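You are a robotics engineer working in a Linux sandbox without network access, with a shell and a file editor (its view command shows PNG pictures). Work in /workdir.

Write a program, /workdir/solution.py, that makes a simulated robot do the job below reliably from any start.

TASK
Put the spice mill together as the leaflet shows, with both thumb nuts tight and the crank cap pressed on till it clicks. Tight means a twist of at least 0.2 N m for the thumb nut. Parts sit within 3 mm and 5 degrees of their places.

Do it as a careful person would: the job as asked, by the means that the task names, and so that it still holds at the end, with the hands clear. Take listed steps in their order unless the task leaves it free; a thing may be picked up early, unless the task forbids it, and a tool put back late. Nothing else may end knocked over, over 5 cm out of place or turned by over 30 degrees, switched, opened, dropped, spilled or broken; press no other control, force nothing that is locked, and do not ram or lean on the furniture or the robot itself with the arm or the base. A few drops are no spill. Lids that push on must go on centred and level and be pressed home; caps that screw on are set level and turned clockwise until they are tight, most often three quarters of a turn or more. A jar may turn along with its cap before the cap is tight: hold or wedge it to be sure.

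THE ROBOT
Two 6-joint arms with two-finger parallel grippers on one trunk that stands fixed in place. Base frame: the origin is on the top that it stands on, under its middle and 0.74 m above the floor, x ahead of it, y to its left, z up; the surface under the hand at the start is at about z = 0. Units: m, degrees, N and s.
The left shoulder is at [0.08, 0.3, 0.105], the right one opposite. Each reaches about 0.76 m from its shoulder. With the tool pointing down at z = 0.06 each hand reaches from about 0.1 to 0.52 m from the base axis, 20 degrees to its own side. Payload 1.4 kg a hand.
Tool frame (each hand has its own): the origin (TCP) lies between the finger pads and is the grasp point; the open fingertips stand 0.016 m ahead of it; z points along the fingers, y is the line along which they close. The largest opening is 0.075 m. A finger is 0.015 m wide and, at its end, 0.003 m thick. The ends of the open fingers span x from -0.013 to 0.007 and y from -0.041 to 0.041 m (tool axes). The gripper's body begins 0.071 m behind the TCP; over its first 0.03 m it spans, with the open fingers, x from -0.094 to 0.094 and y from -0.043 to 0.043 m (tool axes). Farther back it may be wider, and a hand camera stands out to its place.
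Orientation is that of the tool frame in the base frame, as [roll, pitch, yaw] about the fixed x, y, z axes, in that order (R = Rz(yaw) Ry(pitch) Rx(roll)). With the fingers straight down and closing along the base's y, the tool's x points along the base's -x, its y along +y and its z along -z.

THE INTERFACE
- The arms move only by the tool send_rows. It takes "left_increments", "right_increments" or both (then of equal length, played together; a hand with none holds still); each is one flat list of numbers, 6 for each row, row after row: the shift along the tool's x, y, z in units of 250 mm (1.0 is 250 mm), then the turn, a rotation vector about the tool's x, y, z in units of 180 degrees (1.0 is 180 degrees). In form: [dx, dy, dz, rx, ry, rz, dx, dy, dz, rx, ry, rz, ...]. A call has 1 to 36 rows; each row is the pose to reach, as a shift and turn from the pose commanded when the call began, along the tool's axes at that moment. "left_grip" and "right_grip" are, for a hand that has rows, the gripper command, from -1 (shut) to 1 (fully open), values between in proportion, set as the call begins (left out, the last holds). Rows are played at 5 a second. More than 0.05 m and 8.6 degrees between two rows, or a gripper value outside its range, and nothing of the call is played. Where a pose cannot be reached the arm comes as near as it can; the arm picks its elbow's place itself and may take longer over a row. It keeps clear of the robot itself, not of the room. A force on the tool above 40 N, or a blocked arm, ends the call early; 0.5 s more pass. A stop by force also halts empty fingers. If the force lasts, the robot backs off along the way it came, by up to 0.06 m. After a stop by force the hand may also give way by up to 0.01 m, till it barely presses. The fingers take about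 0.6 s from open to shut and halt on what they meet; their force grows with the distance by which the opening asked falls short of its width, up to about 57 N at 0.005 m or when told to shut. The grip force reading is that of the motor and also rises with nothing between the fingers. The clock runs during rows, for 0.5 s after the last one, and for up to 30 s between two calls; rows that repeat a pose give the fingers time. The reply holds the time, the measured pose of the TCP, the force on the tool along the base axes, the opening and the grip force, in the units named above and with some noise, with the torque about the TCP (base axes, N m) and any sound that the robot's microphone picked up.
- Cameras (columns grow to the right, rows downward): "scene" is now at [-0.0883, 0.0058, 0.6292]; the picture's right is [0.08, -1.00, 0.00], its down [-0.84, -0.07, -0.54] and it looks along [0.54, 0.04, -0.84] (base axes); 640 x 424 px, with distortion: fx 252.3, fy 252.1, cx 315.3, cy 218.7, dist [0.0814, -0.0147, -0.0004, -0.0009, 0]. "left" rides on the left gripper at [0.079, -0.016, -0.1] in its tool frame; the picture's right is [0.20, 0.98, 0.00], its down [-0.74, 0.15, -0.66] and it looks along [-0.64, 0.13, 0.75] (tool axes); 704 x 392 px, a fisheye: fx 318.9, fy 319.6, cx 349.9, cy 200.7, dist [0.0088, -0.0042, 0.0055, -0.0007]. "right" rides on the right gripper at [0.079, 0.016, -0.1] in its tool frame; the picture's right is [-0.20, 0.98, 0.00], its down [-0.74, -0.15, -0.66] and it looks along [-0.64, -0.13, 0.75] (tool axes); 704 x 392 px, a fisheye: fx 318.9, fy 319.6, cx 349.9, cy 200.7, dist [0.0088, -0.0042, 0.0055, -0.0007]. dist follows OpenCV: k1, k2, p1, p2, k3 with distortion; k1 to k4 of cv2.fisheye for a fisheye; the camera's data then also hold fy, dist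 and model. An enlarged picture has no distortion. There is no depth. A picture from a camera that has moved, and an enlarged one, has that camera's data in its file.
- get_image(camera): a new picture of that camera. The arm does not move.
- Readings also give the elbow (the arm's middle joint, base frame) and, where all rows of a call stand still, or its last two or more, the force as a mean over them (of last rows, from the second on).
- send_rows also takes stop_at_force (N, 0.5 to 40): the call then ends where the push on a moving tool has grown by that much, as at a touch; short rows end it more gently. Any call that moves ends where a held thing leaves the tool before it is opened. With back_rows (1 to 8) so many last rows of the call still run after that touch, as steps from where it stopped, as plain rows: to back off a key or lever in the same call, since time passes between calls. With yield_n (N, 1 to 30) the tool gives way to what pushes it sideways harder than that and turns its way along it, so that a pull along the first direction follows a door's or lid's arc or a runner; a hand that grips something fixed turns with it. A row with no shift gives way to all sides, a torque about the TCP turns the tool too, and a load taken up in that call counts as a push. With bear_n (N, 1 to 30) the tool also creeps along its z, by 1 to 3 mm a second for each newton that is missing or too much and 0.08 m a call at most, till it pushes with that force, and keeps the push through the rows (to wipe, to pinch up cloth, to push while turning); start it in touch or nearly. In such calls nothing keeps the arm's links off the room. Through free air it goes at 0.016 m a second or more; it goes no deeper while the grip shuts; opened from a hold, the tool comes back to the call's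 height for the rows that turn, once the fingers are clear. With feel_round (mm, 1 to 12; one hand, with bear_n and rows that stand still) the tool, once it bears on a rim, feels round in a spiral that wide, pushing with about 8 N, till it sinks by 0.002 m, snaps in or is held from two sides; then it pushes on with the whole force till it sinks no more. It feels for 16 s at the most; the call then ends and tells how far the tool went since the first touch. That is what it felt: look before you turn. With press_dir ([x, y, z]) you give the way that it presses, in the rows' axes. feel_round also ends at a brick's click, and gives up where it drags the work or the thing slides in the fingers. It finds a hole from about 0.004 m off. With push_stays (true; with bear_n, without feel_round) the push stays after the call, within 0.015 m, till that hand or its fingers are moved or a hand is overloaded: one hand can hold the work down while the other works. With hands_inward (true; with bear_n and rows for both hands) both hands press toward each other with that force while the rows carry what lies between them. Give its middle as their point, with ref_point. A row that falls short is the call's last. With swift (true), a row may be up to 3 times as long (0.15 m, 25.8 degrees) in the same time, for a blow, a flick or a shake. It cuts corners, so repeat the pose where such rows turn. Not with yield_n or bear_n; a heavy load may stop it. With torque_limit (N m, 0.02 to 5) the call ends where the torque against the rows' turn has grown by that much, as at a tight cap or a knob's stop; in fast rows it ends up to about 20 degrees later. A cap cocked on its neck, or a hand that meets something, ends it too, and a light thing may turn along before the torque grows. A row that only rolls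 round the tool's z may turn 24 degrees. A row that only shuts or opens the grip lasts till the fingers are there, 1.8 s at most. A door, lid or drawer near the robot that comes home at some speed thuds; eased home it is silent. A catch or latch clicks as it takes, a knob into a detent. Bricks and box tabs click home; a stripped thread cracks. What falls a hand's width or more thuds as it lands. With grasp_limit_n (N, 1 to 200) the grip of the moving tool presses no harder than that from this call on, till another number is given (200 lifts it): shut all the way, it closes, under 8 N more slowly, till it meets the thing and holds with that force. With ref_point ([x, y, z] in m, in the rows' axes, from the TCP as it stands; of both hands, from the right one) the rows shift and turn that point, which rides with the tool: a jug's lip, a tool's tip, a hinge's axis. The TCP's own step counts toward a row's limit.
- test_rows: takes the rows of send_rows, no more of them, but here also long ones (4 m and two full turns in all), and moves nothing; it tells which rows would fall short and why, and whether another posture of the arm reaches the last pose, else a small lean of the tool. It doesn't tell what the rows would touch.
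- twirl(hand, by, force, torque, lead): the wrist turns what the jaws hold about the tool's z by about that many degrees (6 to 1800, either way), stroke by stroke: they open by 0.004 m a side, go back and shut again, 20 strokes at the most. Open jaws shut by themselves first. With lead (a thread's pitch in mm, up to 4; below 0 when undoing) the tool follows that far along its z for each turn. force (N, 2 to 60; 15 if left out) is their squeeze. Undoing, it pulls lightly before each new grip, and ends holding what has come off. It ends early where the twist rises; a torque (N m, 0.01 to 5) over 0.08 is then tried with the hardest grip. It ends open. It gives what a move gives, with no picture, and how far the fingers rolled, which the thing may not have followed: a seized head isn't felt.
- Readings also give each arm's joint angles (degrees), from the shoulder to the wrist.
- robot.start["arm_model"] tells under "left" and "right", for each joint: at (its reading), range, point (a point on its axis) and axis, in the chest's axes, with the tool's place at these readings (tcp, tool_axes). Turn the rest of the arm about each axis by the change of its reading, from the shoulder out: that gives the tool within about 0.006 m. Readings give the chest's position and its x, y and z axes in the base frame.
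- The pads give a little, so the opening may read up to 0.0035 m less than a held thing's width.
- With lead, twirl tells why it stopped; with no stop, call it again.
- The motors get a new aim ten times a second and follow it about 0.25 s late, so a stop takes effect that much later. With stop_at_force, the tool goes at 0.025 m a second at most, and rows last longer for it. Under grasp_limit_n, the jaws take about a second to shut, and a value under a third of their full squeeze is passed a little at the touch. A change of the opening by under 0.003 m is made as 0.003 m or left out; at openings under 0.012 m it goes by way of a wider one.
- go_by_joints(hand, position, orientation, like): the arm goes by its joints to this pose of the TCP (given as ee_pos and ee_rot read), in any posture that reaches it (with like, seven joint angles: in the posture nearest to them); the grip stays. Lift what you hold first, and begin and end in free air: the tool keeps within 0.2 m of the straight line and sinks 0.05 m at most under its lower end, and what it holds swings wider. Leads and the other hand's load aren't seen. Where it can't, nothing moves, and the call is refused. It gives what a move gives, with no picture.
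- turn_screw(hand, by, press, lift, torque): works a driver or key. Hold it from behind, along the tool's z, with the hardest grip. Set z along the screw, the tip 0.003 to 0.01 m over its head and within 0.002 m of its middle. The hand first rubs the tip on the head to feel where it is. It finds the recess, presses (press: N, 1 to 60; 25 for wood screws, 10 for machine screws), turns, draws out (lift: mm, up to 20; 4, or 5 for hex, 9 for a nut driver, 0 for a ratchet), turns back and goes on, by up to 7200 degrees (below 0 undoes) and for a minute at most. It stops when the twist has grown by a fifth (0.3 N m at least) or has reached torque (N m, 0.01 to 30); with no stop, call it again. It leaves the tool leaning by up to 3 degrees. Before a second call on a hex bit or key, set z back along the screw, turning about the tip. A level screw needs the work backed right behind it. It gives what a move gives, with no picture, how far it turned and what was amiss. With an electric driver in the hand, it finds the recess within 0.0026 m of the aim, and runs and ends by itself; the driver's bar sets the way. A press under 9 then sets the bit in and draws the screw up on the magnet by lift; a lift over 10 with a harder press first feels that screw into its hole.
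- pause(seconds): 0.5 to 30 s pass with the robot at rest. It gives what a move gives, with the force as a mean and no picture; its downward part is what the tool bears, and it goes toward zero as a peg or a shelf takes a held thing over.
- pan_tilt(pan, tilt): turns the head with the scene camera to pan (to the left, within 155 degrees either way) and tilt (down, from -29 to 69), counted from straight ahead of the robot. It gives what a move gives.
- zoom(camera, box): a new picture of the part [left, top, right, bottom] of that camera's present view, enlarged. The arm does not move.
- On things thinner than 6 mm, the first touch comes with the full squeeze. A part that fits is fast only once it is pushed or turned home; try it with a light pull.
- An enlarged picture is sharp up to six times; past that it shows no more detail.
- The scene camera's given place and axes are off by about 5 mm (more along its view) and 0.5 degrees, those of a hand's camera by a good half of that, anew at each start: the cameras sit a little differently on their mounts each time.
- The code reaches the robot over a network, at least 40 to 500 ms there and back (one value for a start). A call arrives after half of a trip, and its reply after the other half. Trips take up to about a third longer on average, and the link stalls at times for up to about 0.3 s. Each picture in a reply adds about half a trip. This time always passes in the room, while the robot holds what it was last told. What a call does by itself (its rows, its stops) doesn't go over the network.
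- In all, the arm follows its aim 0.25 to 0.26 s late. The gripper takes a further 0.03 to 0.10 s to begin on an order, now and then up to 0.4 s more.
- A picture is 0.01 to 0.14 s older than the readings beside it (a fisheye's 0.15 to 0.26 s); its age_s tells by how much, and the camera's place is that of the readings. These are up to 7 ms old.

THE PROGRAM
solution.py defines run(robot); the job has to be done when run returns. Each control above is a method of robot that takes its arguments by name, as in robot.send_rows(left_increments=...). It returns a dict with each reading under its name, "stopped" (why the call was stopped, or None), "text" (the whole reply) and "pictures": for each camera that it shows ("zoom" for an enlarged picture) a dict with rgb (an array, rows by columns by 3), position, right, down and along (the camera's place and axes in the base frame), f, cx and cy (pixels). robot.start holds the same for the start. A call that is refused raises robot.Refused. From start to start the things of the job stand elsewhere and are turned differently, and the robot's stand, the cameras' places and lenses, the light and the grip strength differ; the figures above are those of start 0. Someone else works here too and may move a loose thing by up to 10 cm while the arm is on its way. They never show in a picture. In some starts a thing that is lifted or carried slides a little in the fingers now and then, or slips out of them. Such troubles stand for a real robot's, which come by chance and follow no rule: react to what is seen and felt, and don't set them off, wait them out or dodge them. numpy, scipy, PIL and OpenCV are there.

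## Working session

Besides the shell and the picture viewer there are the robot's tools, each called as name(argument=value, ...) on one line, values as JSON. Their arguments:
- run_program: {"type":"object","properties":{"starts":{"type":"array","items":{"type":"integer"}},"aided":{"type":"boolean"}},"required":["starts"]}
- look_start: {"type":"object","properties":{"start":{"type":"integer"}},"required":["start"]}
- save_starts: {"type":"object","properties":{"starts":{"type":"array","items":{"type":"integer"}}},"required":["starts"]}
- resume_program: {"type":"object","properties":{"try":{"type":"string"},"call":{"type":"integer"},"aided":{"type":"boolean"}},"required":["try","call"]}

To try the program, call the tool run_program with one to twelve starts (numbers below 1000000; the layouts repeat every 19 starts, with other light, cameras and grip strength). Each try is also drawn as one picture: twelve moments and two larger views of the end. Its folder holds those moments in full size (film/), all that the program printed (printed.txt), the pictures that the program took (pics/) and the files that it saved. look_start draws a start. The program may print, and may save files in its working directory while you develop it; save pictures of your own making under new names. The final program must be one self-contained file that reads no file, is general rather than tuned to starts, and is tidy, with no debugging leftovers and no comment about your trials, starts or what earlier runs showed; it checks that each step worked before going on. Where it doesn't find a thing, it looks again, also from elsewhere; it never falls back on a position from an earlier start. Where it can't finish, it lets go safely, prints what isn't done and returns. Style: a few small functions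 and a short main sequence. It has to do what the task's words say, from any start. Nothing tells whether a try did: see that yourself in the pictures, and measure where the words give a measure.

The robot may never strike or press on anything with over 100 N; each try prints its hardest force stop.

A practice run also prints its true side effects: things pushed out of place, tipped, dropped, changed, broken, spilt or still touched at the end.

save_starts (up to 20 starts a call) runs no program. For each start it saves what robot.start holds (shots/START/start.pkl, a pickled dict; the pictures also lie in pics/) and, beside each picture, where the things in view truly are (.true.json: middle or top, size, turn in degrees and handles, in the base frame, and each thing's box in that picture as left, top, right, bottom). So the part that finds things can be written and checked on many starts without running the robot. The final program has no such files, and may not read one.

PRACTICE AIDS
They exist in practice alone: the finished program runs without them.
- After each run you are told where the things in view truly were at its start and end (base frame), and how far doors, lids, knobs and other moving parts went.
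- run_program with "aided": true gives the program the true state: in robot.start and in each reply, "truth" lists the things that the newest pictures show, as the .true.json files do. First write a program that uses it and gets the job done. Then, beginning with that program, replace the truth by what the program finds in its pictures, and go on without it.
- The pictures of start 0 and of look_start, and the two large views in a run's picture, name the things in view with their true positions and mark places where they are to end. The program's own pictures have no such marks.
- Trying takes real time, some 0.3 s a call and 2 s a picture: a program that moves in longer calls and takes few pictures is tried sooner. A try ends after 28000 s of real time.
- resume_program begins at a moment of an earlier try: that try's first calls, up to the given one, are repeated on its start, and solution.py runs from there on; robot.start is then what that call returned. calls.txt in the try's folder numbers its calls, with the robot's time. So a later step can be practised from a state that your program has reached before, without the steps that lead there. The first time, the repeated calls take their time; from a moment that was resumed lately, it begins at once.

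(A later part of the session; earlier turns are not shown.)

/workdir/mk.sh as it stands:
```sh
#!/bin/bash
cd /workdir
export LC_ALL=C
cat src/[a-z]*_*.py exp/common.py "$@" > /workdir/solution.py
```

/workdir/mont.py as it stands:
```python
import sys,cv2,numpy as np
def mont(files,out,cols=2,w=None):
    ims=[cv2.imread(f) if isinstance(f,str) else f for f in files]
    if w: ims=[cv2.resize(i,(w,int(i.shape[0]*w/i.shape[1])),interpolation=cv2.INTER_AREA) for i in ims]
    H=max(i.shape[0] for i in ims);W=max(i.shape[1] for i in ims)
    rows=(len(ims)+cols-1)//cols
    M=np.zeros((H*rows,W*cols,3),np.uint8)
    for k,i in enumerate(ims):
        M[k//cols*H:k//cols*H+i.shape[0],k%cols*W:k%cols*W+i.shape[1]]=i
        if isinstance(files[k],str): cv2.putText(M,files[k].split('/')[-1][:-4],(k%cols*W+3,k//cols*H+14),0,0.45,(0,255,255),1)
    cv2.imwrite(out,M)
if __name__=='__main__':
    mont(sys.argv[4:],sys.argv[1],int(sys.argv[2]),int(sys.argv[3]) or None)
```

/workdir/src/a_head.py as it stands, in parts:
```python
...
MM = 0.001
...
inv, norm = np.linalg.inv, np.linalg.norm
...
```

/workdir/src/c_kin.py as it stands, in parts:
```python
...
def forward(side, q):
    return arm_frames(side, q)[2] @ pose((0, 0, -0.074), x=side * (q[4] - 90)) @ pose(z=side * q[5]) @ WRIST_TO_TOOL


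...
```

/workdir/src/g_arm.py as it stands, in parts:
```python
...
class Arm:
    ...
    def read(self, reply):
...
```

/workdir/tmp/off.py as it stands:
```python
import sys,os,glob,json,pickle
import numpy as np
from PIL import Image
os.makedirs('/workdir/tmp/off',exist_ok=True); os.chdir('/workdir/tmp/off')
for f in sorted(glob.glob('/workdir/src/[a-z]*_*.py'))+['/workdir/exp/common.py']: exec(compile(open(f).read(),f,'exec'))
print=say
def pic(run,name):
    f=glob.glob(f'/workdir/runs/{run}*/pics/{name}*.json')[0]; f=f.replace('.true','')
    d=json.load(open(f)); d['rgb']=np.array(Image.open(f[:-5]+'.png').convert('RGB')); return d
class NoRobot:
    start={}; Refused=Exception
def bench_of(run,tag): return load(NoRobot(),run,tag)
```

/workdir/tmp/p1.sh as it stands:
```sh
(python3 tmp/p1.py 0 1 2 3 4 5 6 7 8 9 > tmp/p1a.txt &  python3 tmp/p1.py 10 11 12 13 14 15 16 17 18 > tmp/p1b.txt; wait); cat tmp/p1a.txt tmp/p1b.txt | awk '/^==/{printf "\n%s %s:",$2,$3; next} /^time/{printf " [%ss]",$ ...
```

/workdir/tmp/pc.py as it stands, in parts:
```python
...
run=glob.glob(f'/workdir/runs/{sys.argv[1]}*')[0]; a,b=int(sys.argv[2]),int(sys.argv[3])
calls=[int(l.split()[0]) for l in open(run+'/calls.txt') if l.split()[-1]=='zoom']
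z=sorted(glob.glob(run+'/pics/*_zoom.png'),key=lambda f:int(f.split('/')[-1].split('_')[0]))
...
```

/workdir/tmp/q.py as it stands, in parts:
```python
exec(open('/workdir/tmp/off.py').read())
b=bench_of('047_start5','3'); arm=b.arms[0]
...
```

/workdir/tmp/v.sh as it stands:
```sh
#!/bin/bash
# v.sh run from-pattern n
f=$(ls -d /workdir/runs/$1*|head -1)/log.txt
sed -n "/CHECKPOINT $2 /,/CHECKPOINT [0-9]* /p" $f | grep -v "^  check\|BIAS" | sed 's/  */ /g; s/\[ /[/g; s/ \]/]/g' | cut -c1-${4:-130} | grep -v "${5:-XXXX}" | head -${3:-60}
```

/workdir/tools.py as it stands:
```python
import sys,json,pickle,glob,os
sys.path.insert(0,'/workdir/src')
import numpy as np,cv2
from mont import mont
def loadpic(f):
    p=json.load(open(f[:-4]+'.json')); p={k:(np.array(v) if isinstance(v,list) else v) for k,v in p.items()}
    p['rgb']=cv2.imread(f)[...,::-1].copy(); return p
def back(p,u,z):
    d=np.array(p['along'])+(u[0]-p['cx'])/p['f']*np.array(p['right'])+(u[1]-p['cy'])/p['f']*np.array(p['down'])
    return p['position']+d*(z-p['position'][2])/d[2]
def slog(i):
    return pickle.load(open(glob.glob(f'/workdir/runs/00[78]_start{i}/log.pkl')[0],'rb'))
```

```bash
cd /workdir && cat dev.py | head -20; time bash tmp/p1.sh
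```

```text
import sys; sys.path.insert(0,'/workdir')
from tools import *
import time
DEBUG=False
for f in sorted(glob.glob('/workdir/src/[a-g]*_*.py')): exec(open(f).read())
np.set_printoptions(precision=2,suppress=True,linewidth=180)
def draw(v,shape,T,others=(),im=None,s=1,col=(0,255,0)):
    if im is None: im=cv2.resize(v.rgb[...,::-1],None,fx=s,fy=s,interpolation=cv2.INTER_CUBIC).copy()
    p,uv,n=v.edges(shape,T,others,most=3000)
    if len(uv):
      o,t=v.match(uv,n,1.5)
      for u,tt in zip(uv,t): cv2.circle(im,tuple(int(x) for x in ((u+.5)*s-.5)*16),int(16*1.0),col if tt>.3 else (0,0,255),-1,cv2.LINE_AA,4)
    return im
NAME={'mill drawer':'drawer','ring burr':'ring','burr spindle':'spindle','brass hopper':'hopper','mill crank':'crank','thumb nut':'nut','crank cap':'cap'}
def truepose(t):
    n=NAME[t['name']]; c=t['centre']; T=pose((c[0],c[1],t['foot_top_z'][0]),z=t['yaw'])
    if n=='drawer': return T@pose(z=90)@pose((-0.031,0,0))
    if n=='ring': return T@pose(z=90)
    if n=='crank': return T@pose((-0.0355,0,0))
    return T

layout 0: drawer -9.7 right0/8/180 | RELAY -2.2 left drawer 91.6 | drawer -3.1 left0/0/0 | RELAY -2.1 left drawer 0 | hopper 0.8 left0/48/-15 | crank -1.3 left-3/8/30 | RELAY 4.4 right crank 70 | [72s]
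layout 1: drawer 7.5 left0/16/0 | [7s]
layout 2: drawer -4.6 right0/0/0 | RELAY 9.1 right drawer 91.6 | drawer 9.0 left0/0/180 | [19s]
layout 3: drawer -3.4 left0/0/0 | RELAY 7.9 left drawer 80 | drawer 7.7 right0/0/180 | [21s]
layout 4: RELAY 5.0 right crank 70 | drawer -4.5 left39/0/180 | RELAY 9.1 left drawer 91.6 | drawer 9.0 left0/0/180 | [37s]
layout 5: RELAY 10.0 right thumb nut | drawer 4.4 left0/0/180 | crank -8.5 right-3/40/-150 | RELAY 4.3 right crank 70 | [42s]
layout 6: drawer 0.8 left0/8/0 | cap -3.7 left0/24/-30 | RELAY -2.9 left crank cap | [15s]
layout 7: drawer -0.1 left0/8/0 | RELAY 0.8 left drawer 0 | [16s]
layout 8: RELAY 6.2 right crank 70 | drawer 9.0 left0/0/180 | [24s]
layout 9: drawer 3.3 left0/8/0 | [6s]
layout 10: RELAY 6.1 right crank cap | drawer -1.4 left39/0/180 | RELAY 0.4 left drawer 0 | crank -7.1 left-3/8/30 | RELAY 4.1 right crank 70 | [45s]
layout 11: RELAY 9.6 right thumb nut | drawer 8.9 left0/0/180 | nut 0.3 right0/0/0 | crank -6.0 right-3/16/150 | RELAY 3.3 right crank -3 | [48s]
layout 12: RELAY 9.4 left thumb nut | drawer -3.4 left0/0/0 | RELAY 9.1 left drawer 91.6 | drawer 9.0 left0/0/180 | crank -12.6 right-3/24/-150 | RELAY 2.9 right crank 70 | [49s]
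layout 13: RELAY 9.6 left thumb nut | drawer 7.6 left0/0/180 | [16s]
layout 14: drawer 4.4 left0/8/180 | [7s]
layout 15: RELAY 8.9 right ring burr | drawer 9.0 left0/0/180 | [11s]
layout 16: RELAY 8.9 left ring burr | drawer 9.0 left0/0/180 | crank -6.6 right-3/8/150 | RELAY 2.9 right crank 70 | [31s]
layout 17: RELAY 8.3 right thumb nut | RELAY 6.3 right crank 70 | drawer -13.0 left39/40/0 | RELAY -2.2 left drawer 39 | drawer -3.1 left0/0/0 | RELAY -2.1 left drawer 0 | nut 0.0 left0/8/-75 | cap -4.1 left0/8/60 | RELAY 2.1 left crank cap | [62s]
layout 18: drawer -4.1 left0/0/0 | RELAY 9.1 left drawer 80 | drawer 9.0 right0/0/180 | [24s]
real	4m54.510s
user	9m11.328s
sys	0m0.249s
```

```bash
cd /workdir && ./mk.sh
```

```text
(no output)
```

run_program(starts=[0,4,10,17,2,3,8,9], aided=true)

```text
start 0: the program ran to its end; ended at 1382 s after 777 calls; force stops 0; side effects: none; picture: runs/049_start0/film.png
truly, at the start (base frame, m): mill drawer middle [0.131, 0.158, 0.02], turned -140.0 degrees; burr spindle middle [0.38, 0.508, 0.063], turned -83.0 degrees; brass hopper middle [0.539, -0.054, 0.032], turned 16.0 degrees; mill crank middle [0.138, 0.031, 0.016], turned -44.0 degrees; thumb nut middle [0.251, 0.034, 0.009], turned -29.0 degrees; thumb nut middle [0.133, -0.16, 0.009], turned -130.0 degrees; crank cap middle [0.415, 0.32, 0.009], turned -14.0 degrees; leaflet middle [0.581, 0.453, 0.133], turned -103.0 degrees; spindle block middle [0.38, 0.508, 0.008], turned -83.0 degrees
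truly, at the end (base frame, m): mill drawer middle [0.289, 0.18, 0.029], turned -89.0 degrees; ring burr middle [0.325, 0.18, 0.073], turned 30.0 degrees; burr spindle middle [0.324, 0.18, 0.107], turned -149.0 degrees; brass hopper middle [0.324, 0.18, 0.106], turned 135.0 degrees; mill crank middle [0.325, 0.143, 0.157], turned -90.0 degrees; thumb nut middle [0.274, 0.231, 0.086], turned -36.0 degrees; thumb nut middle [0.376, 0.129, 0.086], turned -179.0 degrees; crank cap middle [0.324, 0.179, 0.162], turned -41.0 degrees
[]

start 4: the program ran to its end; ended at 661 s after 394 calls; force stops 0; side effects: none; picture: runs/049_start4/film.png
truly, at the start (base frame, m): mill drawer middle [0.196, 0.217, 0.02], turned -65.0 degrees; ring burr middle [0.447, 0.143, 0.013], turned 158.0 degrees; burr spindle middle [0.33, 0.256, 0.063], turned -126.0 degrees; brass hopper middle [0.431, -0.231, 0.032], turned -36.0 degrees; mill crank middle [0.103, -0.04, 0.016], turned -81.0 degrees; thumb nut middle [0.461, 0.038, 0.009], turned 178.0 degrees; thumb nut middle [0.229, -0.282, 0.009], turned -41.0 degrees; crank cap middle [0.471, 0.28, 0.009], turned 76.0 degrees; spindle block middle [0.33, 0.256, 0.008], turned -126.0 degrees; leaflet middle [0.629, 0.18, 0.133], turned -90.0 degrees
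truly, at the end (base frame, m): mill drawer middle [0.207, -0.136, 0.021], turned 105.0 degrees; ring burr middle [0.447, 0.143, 0.013], turned 158.0 degrees; burr spindle middle [0.33, 0.256, 0.063], turned -126.0 degrees; brass hopper middle [0.431, -0.231, 0.032], turned -36.0 degrees; mill crank middle [0.469, -0.128, 0.016], turned -122.0 degrees; thumb nut middle [0.461, 0.038, 0.009], turned 178.0 degrees; thumb nut middle [0.229, -0.282, 0.009], turned -41.0 degrees; crank cap middle [0.471, 0.28, 0.009], turned 76.0 degrees; spindle block middle [0.33, 0.256, 0.008], turned -126.0 degrees
82 the left arm was stopped (stopped in row 18 (left hand): the held thing left the tool; the commanded pose is now the measured one)
99 the drawer is not where it was
157 the drawer is not to be found
217 the drawer is not to be found
271 the drawer is not where it was
333 the drawer is not to be found
392 the drawer is not to be found
['drawer', 'ring burr', 'spindle', 'hopper', 'thumb nut', 'thumb nut', 'crank', 'crank cap']

start 10: the program ran to its end; ended at 497 s after 196 calls; force stops 0; side effects: none; picture: runs/049_start10/film.png
truly, at the start (base frame, m): mill drawer middle [0.199, 0.334, 0.02], turned 164.0 degrees; ring burr middle [0.392, 0.195, 0.013], turned 88.0 degrees; burr spindle middle [0.222, 0.183, 0.063], turned -101.0 degrees; brass hopper middle [0.325, -0.164, 0.032], turned 97.0 degrees; mill crank middle [0.421, -0.029, 0.016], turned 20.0 degrees; thumb nut middle [0.04, -0.129, 0.009], turned 129.0 degrees; thumb nut middle [0.317, 0.153, 0.009], turned 171.0 degrees; crank cap middle [0.161, -0.024, 0.009], turned -63.0 degrees; leaflet middle [0.549, 0.296, 0.133], turned -86.0 degrees; spindle block middle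 [0.222, 0.183, 0.008], turned -101.0 degrees
truly, at the end (base frame, m): mill drawer middle [0.23, 0.029, 0.029], turned -89.0 degrees; ring burr middle [0.392, 0.195, 0.013], turned 88.0 degrees; burr spindle middle [0.222, 0.183, 0.063], turned -101.0 degrees; brass hopper middle [0.325, -0.164, 0.032], turned 97.0 degrees; mill crank middle [0.421, -0.029, 0.016], turned 20.0 degrees; thumb nut middle [0.04, -0.129, 0.009], turned 129.0 degrees; thumb nut middle [0.317, 0.153, 0.009], turned 171.0 degrees; crank cap middle [0.308, 0.239, 0.009], turned 87.0 degrees; leaflet middle [0.549, 0.296, 0.133], turned -86.0 degrees; spindle block middle [0.222, 0.183, 0.008], turned -101.0 degrees
67 the drawer is not where it was
124 the drawer is not on its seat
138 the drawer is not on its seat
152 the drawer is not on its seat
166 the drawer is not on its seat
180 the drawer is not on its seat
194 the drawer is not on its seat
['drawer', 'ring burr', 'spindle', 'hopper', 'thumb nut', 'thumb nut', 'crank', 'crank cap']

start 17: the program ran to its end; ended at 1356 s after 755 calls; force stops 0; side effects: none; picture: runs/049_start17/film.png
truly, at the start (base frame, m): mill drawer middle [0.213, 0.361, 0.02], turned -49.0 degrees; ring burr middle [0.162, 0.498, 0.013], turned -9.0 degrees; burr spindle middle [0.373, 0.367, 0.063], turned -98.0 degrees; brass hopper middle [0.188, -0.06, 0.032], turned 159.0 degrees; mill crank middle [0.153, 0.105, 0.016], turned -40.0 degrees; thumb nut middle [0.196, 0.183, 0.009], turned 143.0 degrees; thumb nut middle [0.532, 0.195, 0.009], turned -154.0 degrees; crank cap middle [0.437, 0.157, 0.009], turned -8.0 degrees; spindle block middle [0.373, 0.367, 0.008], turned -98.0 degrees; leaflet middle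 [0.58, 0.464, 0.133], turned -84.0 degrees
truly, at the end (base frame, m): mill drawer middle [0.29, 0.179, 0.029], turned -90.0 degrees; ring burr middle [0.325, 0.18, 0.073], turned -90.0 degrees; burr spindle middle [0.324, 0.18, 0.107], turned -150.0 degrees; brass hopper middle [0.324, 0.18, 0.106], turned -45.0 degrees; mill crank middle [0.324, 0.143, 0.157], turned -91.0 degrees; thumb nut middle [0.274, 0.231, 0.086], turned 159.0 degrees; thumb nut middle [0.376, 0.129, 0.086], turned -149.0 degrees; crank cap middle [0.324, 0.18, 0.162], turned -81.0 degrees; spindle block middle [0.372, 0.367, 0.008], turned -98.0 degrees
166 the left arm was stopped (stopped in row 6 (left hand): the held thing left the tool; the commanded pose is now the measured one)
[]

start 2: the program ran to its end; ended at 1383 s after 834 calls; force stops 0; side effects: none; picture: runs/049_start2/film.png
truly, at the start (base frame, m): mill drawer middle [0.189, -0.232, 0.02], turned -86.0 degrees; ring burr middle [0.473, 0.069, 0.013], turned -155.0 degrees; burr spindle middle [0.303, 0.144, 0.063], turned -112.0 degrees; brass hopper middle [0.334, -0.474, 0.032], turned -178.0 degrees; mill crank middle [0.255, -0.337, 0.016], turned 143.0 degrees; thumb nut middle [0.403, 0.06, 0.009], turned 9.0 degrees; thumb nut middle [0.199, -0.432, 0.009], turned 16.0 degrees; crank cap middle [0.104, 0.04, 0.009], turned -80.0 degrees; spindle block middle [0.303, 0.144, 0.008], turned -112.0 degrees; leaflet middle [0.629, 0.08, 0.133], turned -90.0 degrees; wooden key middle [0.315, 0.661, 0.006], turned -87.0 degrees; wooden key middle [0.315, 0.713, 0.006], turned -93.0 degrees
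truly, at the end (base frame, m): mill drawer middle [0.29, -0.12, 0.029], turned -90.0 degrees; ring burr middle [0.324, -0.12, 0.073], turned 150.0 degrees; burr spindle middle [0.324, -0.12, 0.107], turned -151.0 degrees; brass hopper middle [0.324, -0.12, 0.106], turned -45.0 degrees; mill crank middle [0.324, -0.157, 0.157], turned -91.0 degrees; thumb nut middle [0.274, -0.069, 0.086], turned -71.0 degrees; thumb nut middle [0.376, -0.171, 0.086], turned 42.0 degrees; crank cap middle [0.324, -0.121, 0.163], turned -3.0 degrees; spindle block middle [0.303, 0.144, 0.008], turned -112.0 degrees
680 the left arm was stopped (stopped in row 13 (left hand): the held thing left the tool; the commanded pose is now the measured one)
[]

start 3: the program ran to its end; ended at 1609 s after 880 calls; force stops 0; side effects: none; picture: runs/049_start3/film.png
truly, at the start (base frame, m): mill drawer middle [0.306, 0.155, 0.02], turned -95.0 degrees; ring burr middle [0.147, 0.193, 0.013], turned -107.0 degrees; burr spindle middle [0.334, 0.295, 0.063], turned -103.0 degrees; brass hopper middle [0.427, -0.169, 0.032], turned 39.0 degrees; mill crank middle [0.198, -0.121, 0.016], turned -44.0 degrees; thumb nut middle [0.211, 0.078, 0.009], turned 63.0 degrees; thumb nut middle [0.42, -0.364, 0.009], turned -179.0 degrees; crank cap middle [0.255, 0.261, 0.009], turned 131.0 degrees; spindle block middle [0.334, 0.295, 0.008], turned -103.0 degrees; leaflet middle [0.578, 0.182, 0.133], turned -97.0 degrees
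truly, at the end (base frame, m): mill drawer middle [0.288, -0.02, 0.029], turned -90.0 degrees; ring burr middle [0.325, -0.02, 0.073], turned -31.0 degrees; burr spindle middle [0.324, -0.02, 0.107], turned -149.0 degrees; brass hopper middle [0.324, -0.02, 0.106], turned 135.0 degrees; mill crank middle [0.325, -0.056, 0.157], turned -89.0 degrees; thumb nut middle [0.274, 0.031, 0.086], turned -46.0 degrees; thumb nut middle [0.376, -0.071, 0.086], turned -145.0 degrees; crank cap middle [0.324, -0.02, 0.162], turned 44.0 degrees; spindle block middle [0.332, 0.295, 0.008], turned -102.0 degrees; leaflet middle [0.578, 0.182, 0.133], turned -97.0 degrees
489 the right arm was stopped (right hand out of reach, approached as far as the arm can)
507 the right arm was stopped (right hand out of reach, approached as far as the arm can)
[]

start 8: the program ran to its end; ended at 668 s after 330 calls; force stops 0; side effects: none; picture: runs/049_start8/film.png
truly, at the start (base frame, m): mill drawer middle [0.184, 0.11, 0.02], turned -54.0 degrees; ring burr middle [0.431, 0.322, 0.013], turned 168.0 degrees; burr spindle middle [0.298, 0.265, 0.063], turned -101.0 degrees; brass hopper middle [0.428, -0.26, 0.032], turned -120.0 degrees; mill crank middle [0.171, -0.165, 0.016], turned 54.0 degrees; thumb nut middle [0.314, -0.523, 0.009], turned 171.0 degrees; thumb nut middle [0.291, -0.266, 0.009], turned -116.0 degrees; crank cap middle [0.443, -0.088, 0.009], turned -58.0 degrees; spindle block middle [0.298, 0.265, 0.008], turned -101.0 degrees; leaflet middle [0.611, 0.21, 0.133], turned -88.0 degrees; wooden key middle [0.315, 0.711, 0.006], turned -87.0 degrees
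truly, at the end (base frame, m): mill drawer middle [0.29, -0.071, 0.029], turned -90.0 degrees; ring burr middle [0.325, -0.07, 0.073], turned 150.0 degrees; burr spindle middle [0.324, -0.07, 0.107], turned -145.0 degrees; brass hopper middle [0.421, -0.255, 0.032], turned -120.0 degrees; mill crank middle [0.294, -0.405, 0.016], turned -153.0 degrees; thumb nut middle [0.314, -0.523, 0.009], turned 171.0 degrees; thumb nut middle [0.291, -0.266, 0.009], turned -116.0 degrees; spindle block middle [0.297, 0.265, 0.008], turned -101.0 degrees; leaflet middle [0.611, 0.21, 0.133], turned -88.0 degrees
98 the left arm was stopped (stopped in row 8 (left hand): the held thing left the tool; the commanded pose is now the measured one)
116 the fingers do not get round the drawer
262 the fingers do not get round the hopper
273 the fingers do not get round the hopper
284 the fingers do not get round the hopper
295 the fingers do not get round the hopper
306 the fingers do not get round the hopper
317 the fingers do not get round the hopper
328 the fingers do not get round the hopper
['hopper', 'thumb nut', 'thumb nut', 'crank', 'crank cap']

start 9: the program ran to its end; ended at 1024 s after 457 calls; force stops 0; side effects: none; picture: runs/049_start9/film.png
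truly, at the start (base frame, m): mill drawer middle [0.146, 0.148, 0.02], turned 152.0 degrees; ring burr middle [0.25, 0.506, 0.013], turned -67.0 degrees; burr spindle middle [0.354, 0.456, 0.063], turned -109.0 degrees; brass hopper middle [0.391, -0.121, 0.032], turned 126.0 degrees; mill crank middle [0.12, -0.155, 0.016], turned -70.0 degrees; thumb nut middle [0.269, 0.043, 0.009], turned 103.0 degrees; thumb nut middle [0.467, 0.076, 0.009], turned 146.0 degrees; crank cap middle [0.328, 0.364, 0.009], turned 15.0 degrees; leaflet middle [0.573, 0.367, 0.133], turned -94.0 degrees; spindle block middle [0.354, 0.456, 0.008], turned -109.0 degrees
truly, at the end (base frame, m): mill drawer middle [0.287, -0.09, 0.031], turned 29.0 degrees; ring burr middle [0.25, 0.506, 0.013], turned -67.0 degrees; burr spindle middle [0.354, 0.456, 0.063], turned -109.0 degrees; brass hopper middle [0.393, -0.12, 0.032], turned 123.0 degrees; mill crank middle [0.12, -0.155, 0.016], turned -70.0 degrees; thumb nut middle [0.269, 0.043, 0.009], turned 103.0 degrees; thumb nut middle [0.467, 0.076, 0.009], turned 146.0 degrees; crank cap middle [0.328, 0.364, 0.009], turned 15.0 degrees; leaflet middle [0.573, 0.367, 0.133], turned -94.0 degrees
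224 the drawer does not go in
244 the right arm was stopped (stopped in row 6 (right hand): the held thing left the tool; the commanded pose is now the measured one)
268 the drawer is not in the fingers
317 the drawer is not to be found
362 the drawer is not to be found
407 the drawer is not to be found
455 the drawer is not to be found
['drawer', 'ring burr', 'spindle', 'hopper', 'thumb nut', 'thumb nut', 'crank', 'crank cap']
```

```bash
cd /workdir && tmp/v.sh 049_start4 wake 90 120 "sight"
```

```text
CHECKPOINT wake 48 t 73.7
relay 5.6 right crank 70 0 [0.48 -0.09] -120
 spot crank 0.84 [-3.08 -0.61 3.42 -0.05 0.29 0.37] #26
 far [-1.6 3.69 5.75 0.77 0.26 0.47]
 spot crank 0.78 [0.05 2. -0.15 0.22 -0.02 0.25] #27
 near [0.61 4.19 0.74 0.54 0.08 0.34]
 at [0.01 -0.72 0.51 0.08 0.15 0.18] [-0.8 0.4 1.7]
 hold crank 19.8 53.9N 0.81 [-1.65 0.12 0.24 0.11 -0.33 0.47] [-32.8 17.33 11.61] #28
 hold crank 19.8 54.3N 0.78 [0.01 0.07 -0.03 0.14 0.03 -0.03] [-32.77 17.39 11.64] #29
plan drawer -7.2 left0 0 180
relay 9.0 left drawer 91.6 0 [0.14 0.03] -60
 spot drawer 0.77 [-3.97 2.27 -0.6 0.01 0.48 1.99] #30
 far [-3.61 3.66 1.82 0.47 -0.52 1.41]
 spot drawer 0.72 [-0.01 0.51 0.14 0.03 -0.32 0.16] #31
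 near [-1.25 2.89 0.54 0.6 -0.03 0.31]
 at [-0.12 0.93 2.01 -0.27 -0.47 0.01] [-0.3 -0.7 2.3]
 hold drawer 3.1 53.9N 0.74 [-0.15 -0.03 0.18 -0.27 0.02 -0.98] [-1.36 -55.43 15.81] #32
 STOP 82 stopped in row 18 (left hand): the held thing left the tool; the commanded pose is now the measured one
 NOTE 82 send_rows heard: thud {'heard': 'thud'}
Mishap: the left arm was stopped (stopped in row 18 (left hand): the held thing left the tool; the commanded pose is now
 patch [0.22 -0.14] 1774 None #33
 patch [0.1 -0.58] 72 None #34
 patch [0.01 0.53] 21 None #35
 patch [0.2 -0.16] 1691 drawer #36
plan drawer -1.7 left39 0 180
relay 8.5 right drawer 39 8 [0.28 -0.35] -90
 spot drawer 0.39 [0.81 1.9 -0.3 -0.1 -0.12 1.72] #37
Mishap: the drawer is not where it was.
 patch [0.22 -0.14] 1770 None #38
 patch [0.1 -0.58] 69 None #39
 patch [0.01 0.52] 53 None #40
 patch [0.02 -0.54] 18 None #41
 patch [0.22 -0.14] 2326 None #42
 patch [0.52 -0.54] 720 None #43
 patch [0.36 -0.11] 222 None #44
 patch [0.43 -0.15] 60 None #45
 patch [0.24 -0.14] 2796 None #46
 patch [0.39 -0.3] 99 None #47
 patch [0.2 -0.09] 1876 None #48
 patch [0.41 -0.05] 121 None #49
 patch [0.23 -0.13] 1238 None #50
 patch [0.02 -0.55] 672 None #51
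 patch [0.3 -0.55] 338 None #52
 patch [0.68 -0.5] 192 None #53
 patch [0.12 -0.18] 89 None #54
 patch [0.47 -0.21] 36 None #55
 patch [0.23 -0.15] 2664 None #56
 patch [0.21 0.4] 192 None #57
 patch [0.27 0.07] 65 None #58
 patch [0.38 0.07] 44 None #59
 patch [0.43 0.05] 35 None #60
 patch [0.19 -0.] 3752 None #61
 patch [0.06 0.17] 381 None #62
 patch [0.13 0.09] 21 None #63
 patch [0.61 0.01] 1529 None #64
 patch [0.58 -0.56] 212 None #65
 patch [0.25 -0.14] 151 None #66
 patch [0.36 -0.1] 42 None #67
 patch [0.43 -0.17] 27 None #68
Mishap: the drawer is not to be found.
 patch [0.22 -0.14] 1782 None #69
 patch [0.09 -0.58] 86 None #70
 patch [0.01 -0.54] 21 None #71
 patch [0.22 -0.14] 2325 None #72
 patch [0.53 -0.54] 737 None #73
 patch [0.36 -0.11] 227 None #74
 patch [0.43 -0.14] 20 None #75
 patch [0.24 -0.14] 2820 None #76
 patch [0.35 -0.1] 24 None #77
 patch [0.38 -0.3] 124 None #78
 patch [0.21 -0.1] 2054 None #79
 patch [0.41 -0.05] 119 None #80
 patch [0.14 -0.08] 43 None #81
 patch [0.22 -0.13] 1241 None #82
 patch [0.02 -0.54] 722 None #83
 patch [0.31 -0.54] 331 None #84
 patch [0.68 -0.49] 240 None #85
 patch [0.12 -0.17] 84 None #86
 patch [0.47 -0.21] 47 None #87
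 patch [0.23 -0.15] 2587 None #88
 patch [0.21 0.42] 205 None #89
 patch [0.27 0.07] 92 None #90
 patch [0.43 0.06] 54 None #91
 patch [0.37 0.07] 42 None #92
 patch [0.31 0.09] 33 None #93
 patch [0.18 -0.] 3338 None #94
 patch [0.05 0.17] 432 None #95
 patch [0.16 0.08] 170 None #96
 patch [0.13 0.07] 55 None #97
 patch [0.62 0.02] 1359 None #98
```

```bash
cd /workdir && tmp/v.sh 049_start10 wake 60 120 "sight\|align"
```

```text
CHECKPOINT wake 47 t 94.6
relay 6.1 left crank cap 0 0 [0.31 0.24] 150
 spot crank cap 0.86 [2.34 -3.43 3.45 -0.03 0.41 0.25] #25
 far [2.52 -4.88 5.88 -0.76 0.43 0.14]
 spot crank cap 0.82 [-1.73 -0.54 -0.23 0.06 -0.1 -0.09] #26
 near [-1.96 1.42 0.23 0.07 0.19 0.07]
 at [-1.29 0.02 1.18 -0.02 0.04 0.1] [0.5 0.2 2.8]
 hold crank cap 16.7 57.1N 0.87 [-0.04 0.05 -1.42 0.62 -1.36 -0.3] [-1.5 -0.02 6.26] #27
 hold crank cap 16.7 57.3N 0.82 [-0.19 -0.01 0.19 -0.16 0.33 -0.16] [-1.65 -0.01 6.46] #28
plan drawer -0.8 left39 0 180
relay 0.3 left drawer 0 0 [0.15 -0.15] 0
 spot drawer 0.10 [19.31 -7.52 -3.06 0.29 0.15 0.1] #29
Mishap: the drawer is not where it was.
 patch [0.3 0.33] 2030 drawer #30
plan drawer -0.5 left39 0 180
relay 0.3 left drawer 0 16 [0.22 -0.17] 150
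 spot drawer 0.70 [-9.82 1.42 -3.39 0.2 1.39 0.05] #31
 far [-4.23 1.87 -0.39 0.47 0.36 -0.28]
 spot drawer 0.66 [1.6 -0.39 0.31 0.24 -0.43 -0.08] #32
 near [1.43 0.6 3.26 0.48 -0.4 0.48]
 at [-0.88 -0.48 1.18 0.1 -0. 0.07] [-0.7 -0.4 3.2]
 hold drawer 56.2 56.9N 0.61 [-0.09 -0.05 -0.49 0.03 -0.16 0.29] [-4.23 -0.07 5.25] #33
 hold drawer 56.2 56.8N 0.49 [-0. -0.01 -0.23 0.22 -0.1 0.06] [-4.24 -0.11 5.01] #35
 hold drawer 56.2 56.5N 0.46 [-0.23 0.19 0.13 -0.37 0.02 -0.29] [-4.47 0.13 5.15] #40
 advance 12.4 [-12.3 0.92 0.12 -0.03 -0.05 -0.09] [-1.3 3.2 -1.]
 advance 5.3 [-5.58 0.7 -0.39 0.05 0.05 0.11] [-1.6 3.9 -1.3]
 advance 0.0 [1.22 0.21 -0.68 -0.06 -0.04 0.11] [-1. 2.3 -1.7]
 advance 11.8 [-13.32 1.1 -0.33 0.08 0.27 0.] [-1.9 3.5 -0.5]
 advance 0.0 [-1.39 -0.11 -0.37 0.08 0.28 0.1] [-1.6 4. -1.6]
 advance 0.0 [-0.94 -0.29 -0.04 -0.03 0.19 0.] [-0.3 -1.8 -2.5]
route margin -15.720614433288574
 poke -50 [-49.58 0.07 0.84 -0.27 -0.11 0.22] [1.2 0.2 2.6]
 poke -32 [-33.22 -0.82 2.25 -0.33 -0.17 -0.08] [-3.6 3.2 -0.8]
 poke -12 [-13.05 -1.13 2.9 -0.1 -0.12 -0.47] [-3.5 3.2 1.7]
 poke 8 [-8.97 0.24 6.1 -0.2 3.33 -0.81] [-9.3 3.1 3.7]
 poke [-5.66 -0.45 6.57 -0.09 2.27 -0.18] [-9.9 0.2 3.5]
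 spot drawer 0.79 [-10.57 -1.04 -0.06 -0.02 0.32 0.98] #44
 confirm drawer True [-10.57 -1.04 -0.06 -0.02 0.32 0.98]
Mishap: the drawer is not on its seat.
 poke -50 [-48.72 0.43 1.09 0.11 -0.02 -0.33] [0.8 1.2 1.7]
 poke -32 [-32.12 -0.75 -2. -0.25 0.06 0.26] [-1.9 -4.1 -1.]
 poke -12 [-13.38 0.92 -0.43 0.24 -0.02 0.07] [-3. -3.7 -0.7]
 poke 8 [-9.36 -0.36 5.43 -0.1 2.96 0.74] [-8.1 -3.4 1.]
 poke [-4.88 0.22 5.89 -0.19 1.52 -0.01] [-11. -0.9 1.9]
 spot drawer 0.85 [-10.39 -0.95 -0.15 -0.12 0.2 0.61] #47
 confirm drawer True [-10.39 -0.95 -0.15 -0.12 0.2 0.61]
Mishap: the drawer is not on its seat.
 poke -50 [-49.6 1.21 -0.45 0.11 -0.22 -0.05] [0.8 -0.3 1.]
 poke -32 [-30.31 0.74 -1.09 0.21 -0.16 -0.04] [-3.1 3.4 -0.9]
 poke -12 [-13.61 0.29 -0.55 0.2 -0.02 -0.14] [-3.9 3. -0.4]
 poke 8 [-12.24 1.38 5.94 0.24 4.41 -0.67] [-9.4 2.4 1.9]
 poke [-7.68 0.9 5.96 0.44 2.86 0.16] [-11.8 2.1 2.3]
 spot drawer 0.80 [-10.55 -1.04 0.04 -0.07 0.32 0.88] #50
 confirm drawer True [-10.55 -1.04 0.04 -0.07 0.32 0.88]
Mishap: the drawer is not on its seat.
 poke -50 [-49.06 0.35 1.63 0.22 -0.02 -0.05] [0.3 0.6 2.4]
 poke -32 [-31.83 -0.46 -0.77 0.03 -0.04 -0.16] [-2. -4.1 -1.5]
 poke -12 [-12.16 0.18 0.77 0.23 -0.06 -0.05] [-2.2 -4.7 -1.]
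 poke 8 [-9.42 -0.51 5.06 -0.22 2.9 1.03] [-7.5 -4.5 1.3]
 poke [-5.26 -0.03 5.22 -0.4 1.36 0.37] [-11.2 -1.6 2.1]
```

```bash
cd /workdir && rm -f tmp/a.png; python3 mont.py tmp/a.png 3 500 runs/049_start4/d033* runs/049_start4/d037* runs/049_start4/d042* runs/049_start10/d044* runs/049_start10/d040* runs/049_start10/film/11*
```

```text
(no output)
```

View /workdir/tmp/a.png

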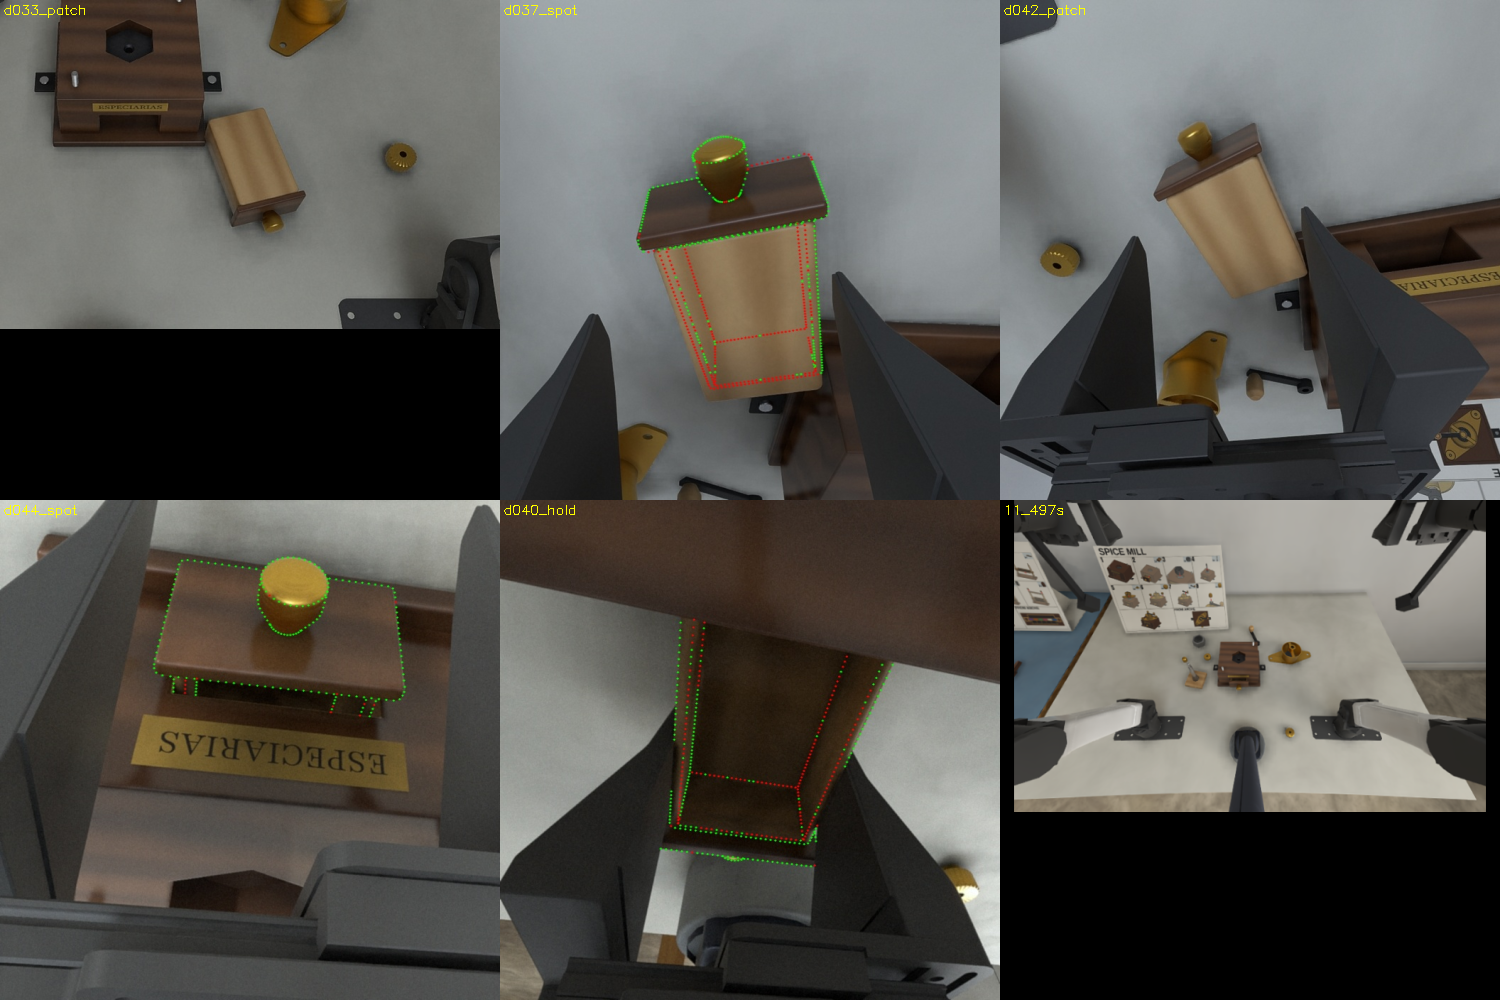

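```bash
cd /workdir && for r in 047_start17 047_start4 047_start5 049_start4 049_start17 049_start2 049_start8 049_start9; do echo "== $r"; grep -B3 -A3 "STOP.*held thing" runs/$r/log.txt | grep -v "^  check\|Mishap" | sed 's/  */ /g' | cut -c1-110; done
```

```text
== 047_start17
relay 3.3 left thumb nut 0 40 [ 0.25 -0.03] -105
 spot thumb nut 0.81 [ 1.34 -1.3 0.68 -0.3 -0.47 -1.77] #90
 spot thumb nut 0.84 [-0.24 0.1 -0.16 0.09 -0.05 0.23] #91
 STOP 325 stopped in row 9 (left hand): the held thing left the tool; the commanded pose is now the measured o
== 047_start4
 spot drawer 0.78 [-0.1 1.82 0.2 0.42 0.26 -0.16] #35
 hold drawer 64.2 53.8N 0.75 [-1.37 0.08 -1.09 0.13 -0.39 -0.34] [32.56 0.11 5.08] #36
route margin -11.295528709888458
 STOP 95 stopped in row 5 (right hand): the held thing left the tool; the commanded pose is now the measured o
== 047_start5
 spot hopper 0.87 [-4. 2.85 -2. -0.05 -0.22 0.04] #71
 spot hopper 0.88 [-0.63 0.71 0.71 0.13 0.04 -0.13] #72
 hold hopper 20.5 53.5N 0.86 [-0.57 -0.05 0.32 -0.02 0.15 0.17] [12.51 -0.14 33.35] #73
 STOP 248 stopped in row 7 (right hand): the held thing left the tool; the commanded pose is now the measured 
== 049_start4
 near [-1.25 2.89 0.54 0.6 -0.03 0.31]
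 at [-0.12 0.93 2.01 -0.27 -0.47 0.01] [-0.3 -0.7 2.3]
 hold drawer 3.1 53.9N 0.74 [-0.15 -0.03 0.18 -0.27 0.02 -0.98] [ -1.36 -55.43 15.81] #32
 STOP 82 stopped in row 18 (left hand): the held thing left the tool; the commanded pose is now the measured o
 NOTE 82 send_rows heard: thud {'heard': 'thud'}
== 049_start17
 near [-0.35 -2.17 -0.32 -0.8 0.33 -0.28]
 at [-1.51 -2. -0.36 -0.57 0.19 -0.2 ] [-0.8 -0.5 2.2]
 hold ring burr 43.4 52.3N 0.63 [ 1.58 0.04 -0.41 -0.19 0.24 -0.07] [-0.6 0.09 18.77] #55
 STOP 166 stopped in row 6 (left hand): the held thing left the tool; the commanded pose is now the measured o
== 049_start2
 ribs 0.87 [0.17 0.64 1.6 ] 24.8 ribs 0.87 [-0.52 0.4 2.48] 24.6 turned -7.4 1.0
 ribs 0.87 [0.53 0.54 1.15] 25.3 ribs 0.88 [-0.48 0.61 2.13] 25.3 turned -6.8 1.0
 ribs 0.89 [-0.48 0.16 0.86] 25.4 ribs 0.86 [-0.06 0.43 1.5 ] 25.4 turned -7.3 1.0
 STOP 680 stopped in row 13 (left hand): the held thing left the tool; the commanded pose is now the measured 
== 049_start8
 near [ 2.4 -2.69 2.98 -0.32 -0.02 -0.09]
 at [-1.06 -0.77 1.54 -0.54 0.19 -0.09] [1.6 0.8 1.2]
 hold drawer 64.0 60.4N 0.70 [ 1.75 0.03 -0.98 -0.07 0.23 -0.21] [35.49 0.33 -0.06] #43
 STOP 98 stopped in row 8 (left hand): the held thing left the tool; the commanded pose is now the measured on
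== 049_start9
 at [-0.4 -0.03 1.04 0.02 0. 0.16] [ 0.2 -0.5 1.5]
 hold drawer 56.2 59.2N 0.70 [ 0.74 0.07 -0.97 0.04 0.42 -0.22] [-3.64 0.06 3.32] #74
route margin -11.38347339630127
 STOP 244 stopped in row 6 (right hand): the held thing left the tool; the commanded pose is now the measured 
```

```bash
cd /workdir && cat > tmp/slip.py <<'E'
exec(open('/workdir/tmp/off.py').read())
import re
for f in sorted(glob.glob('/workdir/runs/0*/log.txt')):
    d=os.path.dirname(f)
    if not os.path.exists(d+'/lag.txt'): continue
    L=open(f).read(); lag=open(d+'/lag.txt').read().split('\n')
    calls=[l.split() for l in open(d+'/calls.txt')]
    sends=[int(c[0]) for c in calls if c[-1]=='send_rows']
    for m in re.finditer(r'STOP (\d+) stopped in row (\d+).*held thing',L):
        n=int(m[1])
        if n not in sends: continue
        k=sends.index(n)-(len(sends)-len(lag)+1)
        w=lag[k].split(); v=np.array(w[3:],float); s=int(w[1])
        a,b=forward(s,v[:6])[:3,3]/MM,forward(s,v[6:12])[:3,3]/MM
        print(d[-12:],n,'row',m[2],w[0],w[2],a.round(),b.round(),'dist',round(norm(a-b)),'thud' if f'NOTE {n} send_rows heard: thud' in L else '')
E
python3 tmp/slip.py
```

```text
s/035_start3 407 row 18 follow - [376. -81. 100.] [361. -63. 107.] dist 25 
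s/042_start2 555 row 9 follow - [ 373. -166.   99.] [ 379. -184.  102.] dist 19 
s/042_start2 567 row 7 follow - [ 371. -165.   97.] [ 392. -176.  100.] dist 23 
/047_start17 325 row 9 follow thumb_nut [527. 189.  20.] [521. 191.  41.] dist 22 
s/047_start4 95 row 5 travel drawer [145.  34.  50.] [149.  29. 118.] dist 69 
s/047_start5 248 row 7 travel hopper [502. -70.  91.] [461. -29. 207.] dist 130 
/049_start17 166 row 6 travel ring_burr [158. 502.  56.] [292. 402. 136.] dist 185 
s/049_start2 680 row 13 follow - [273. -59. 103.] [288. -42. 104.] dist 23 
s/049_start4 82 row 18 travel drawer [250. 234.  62.] [ 194. -108.  160.] dist 360 thud
s/049_start8 98 row 8 travel drawer [145.  69.  54.] [146. -44. 159.] dist 154 
s/049_start9 244 row 6 travel drawer [ 210. -113.   49.] [233. -62. 107.] dist 81 
```

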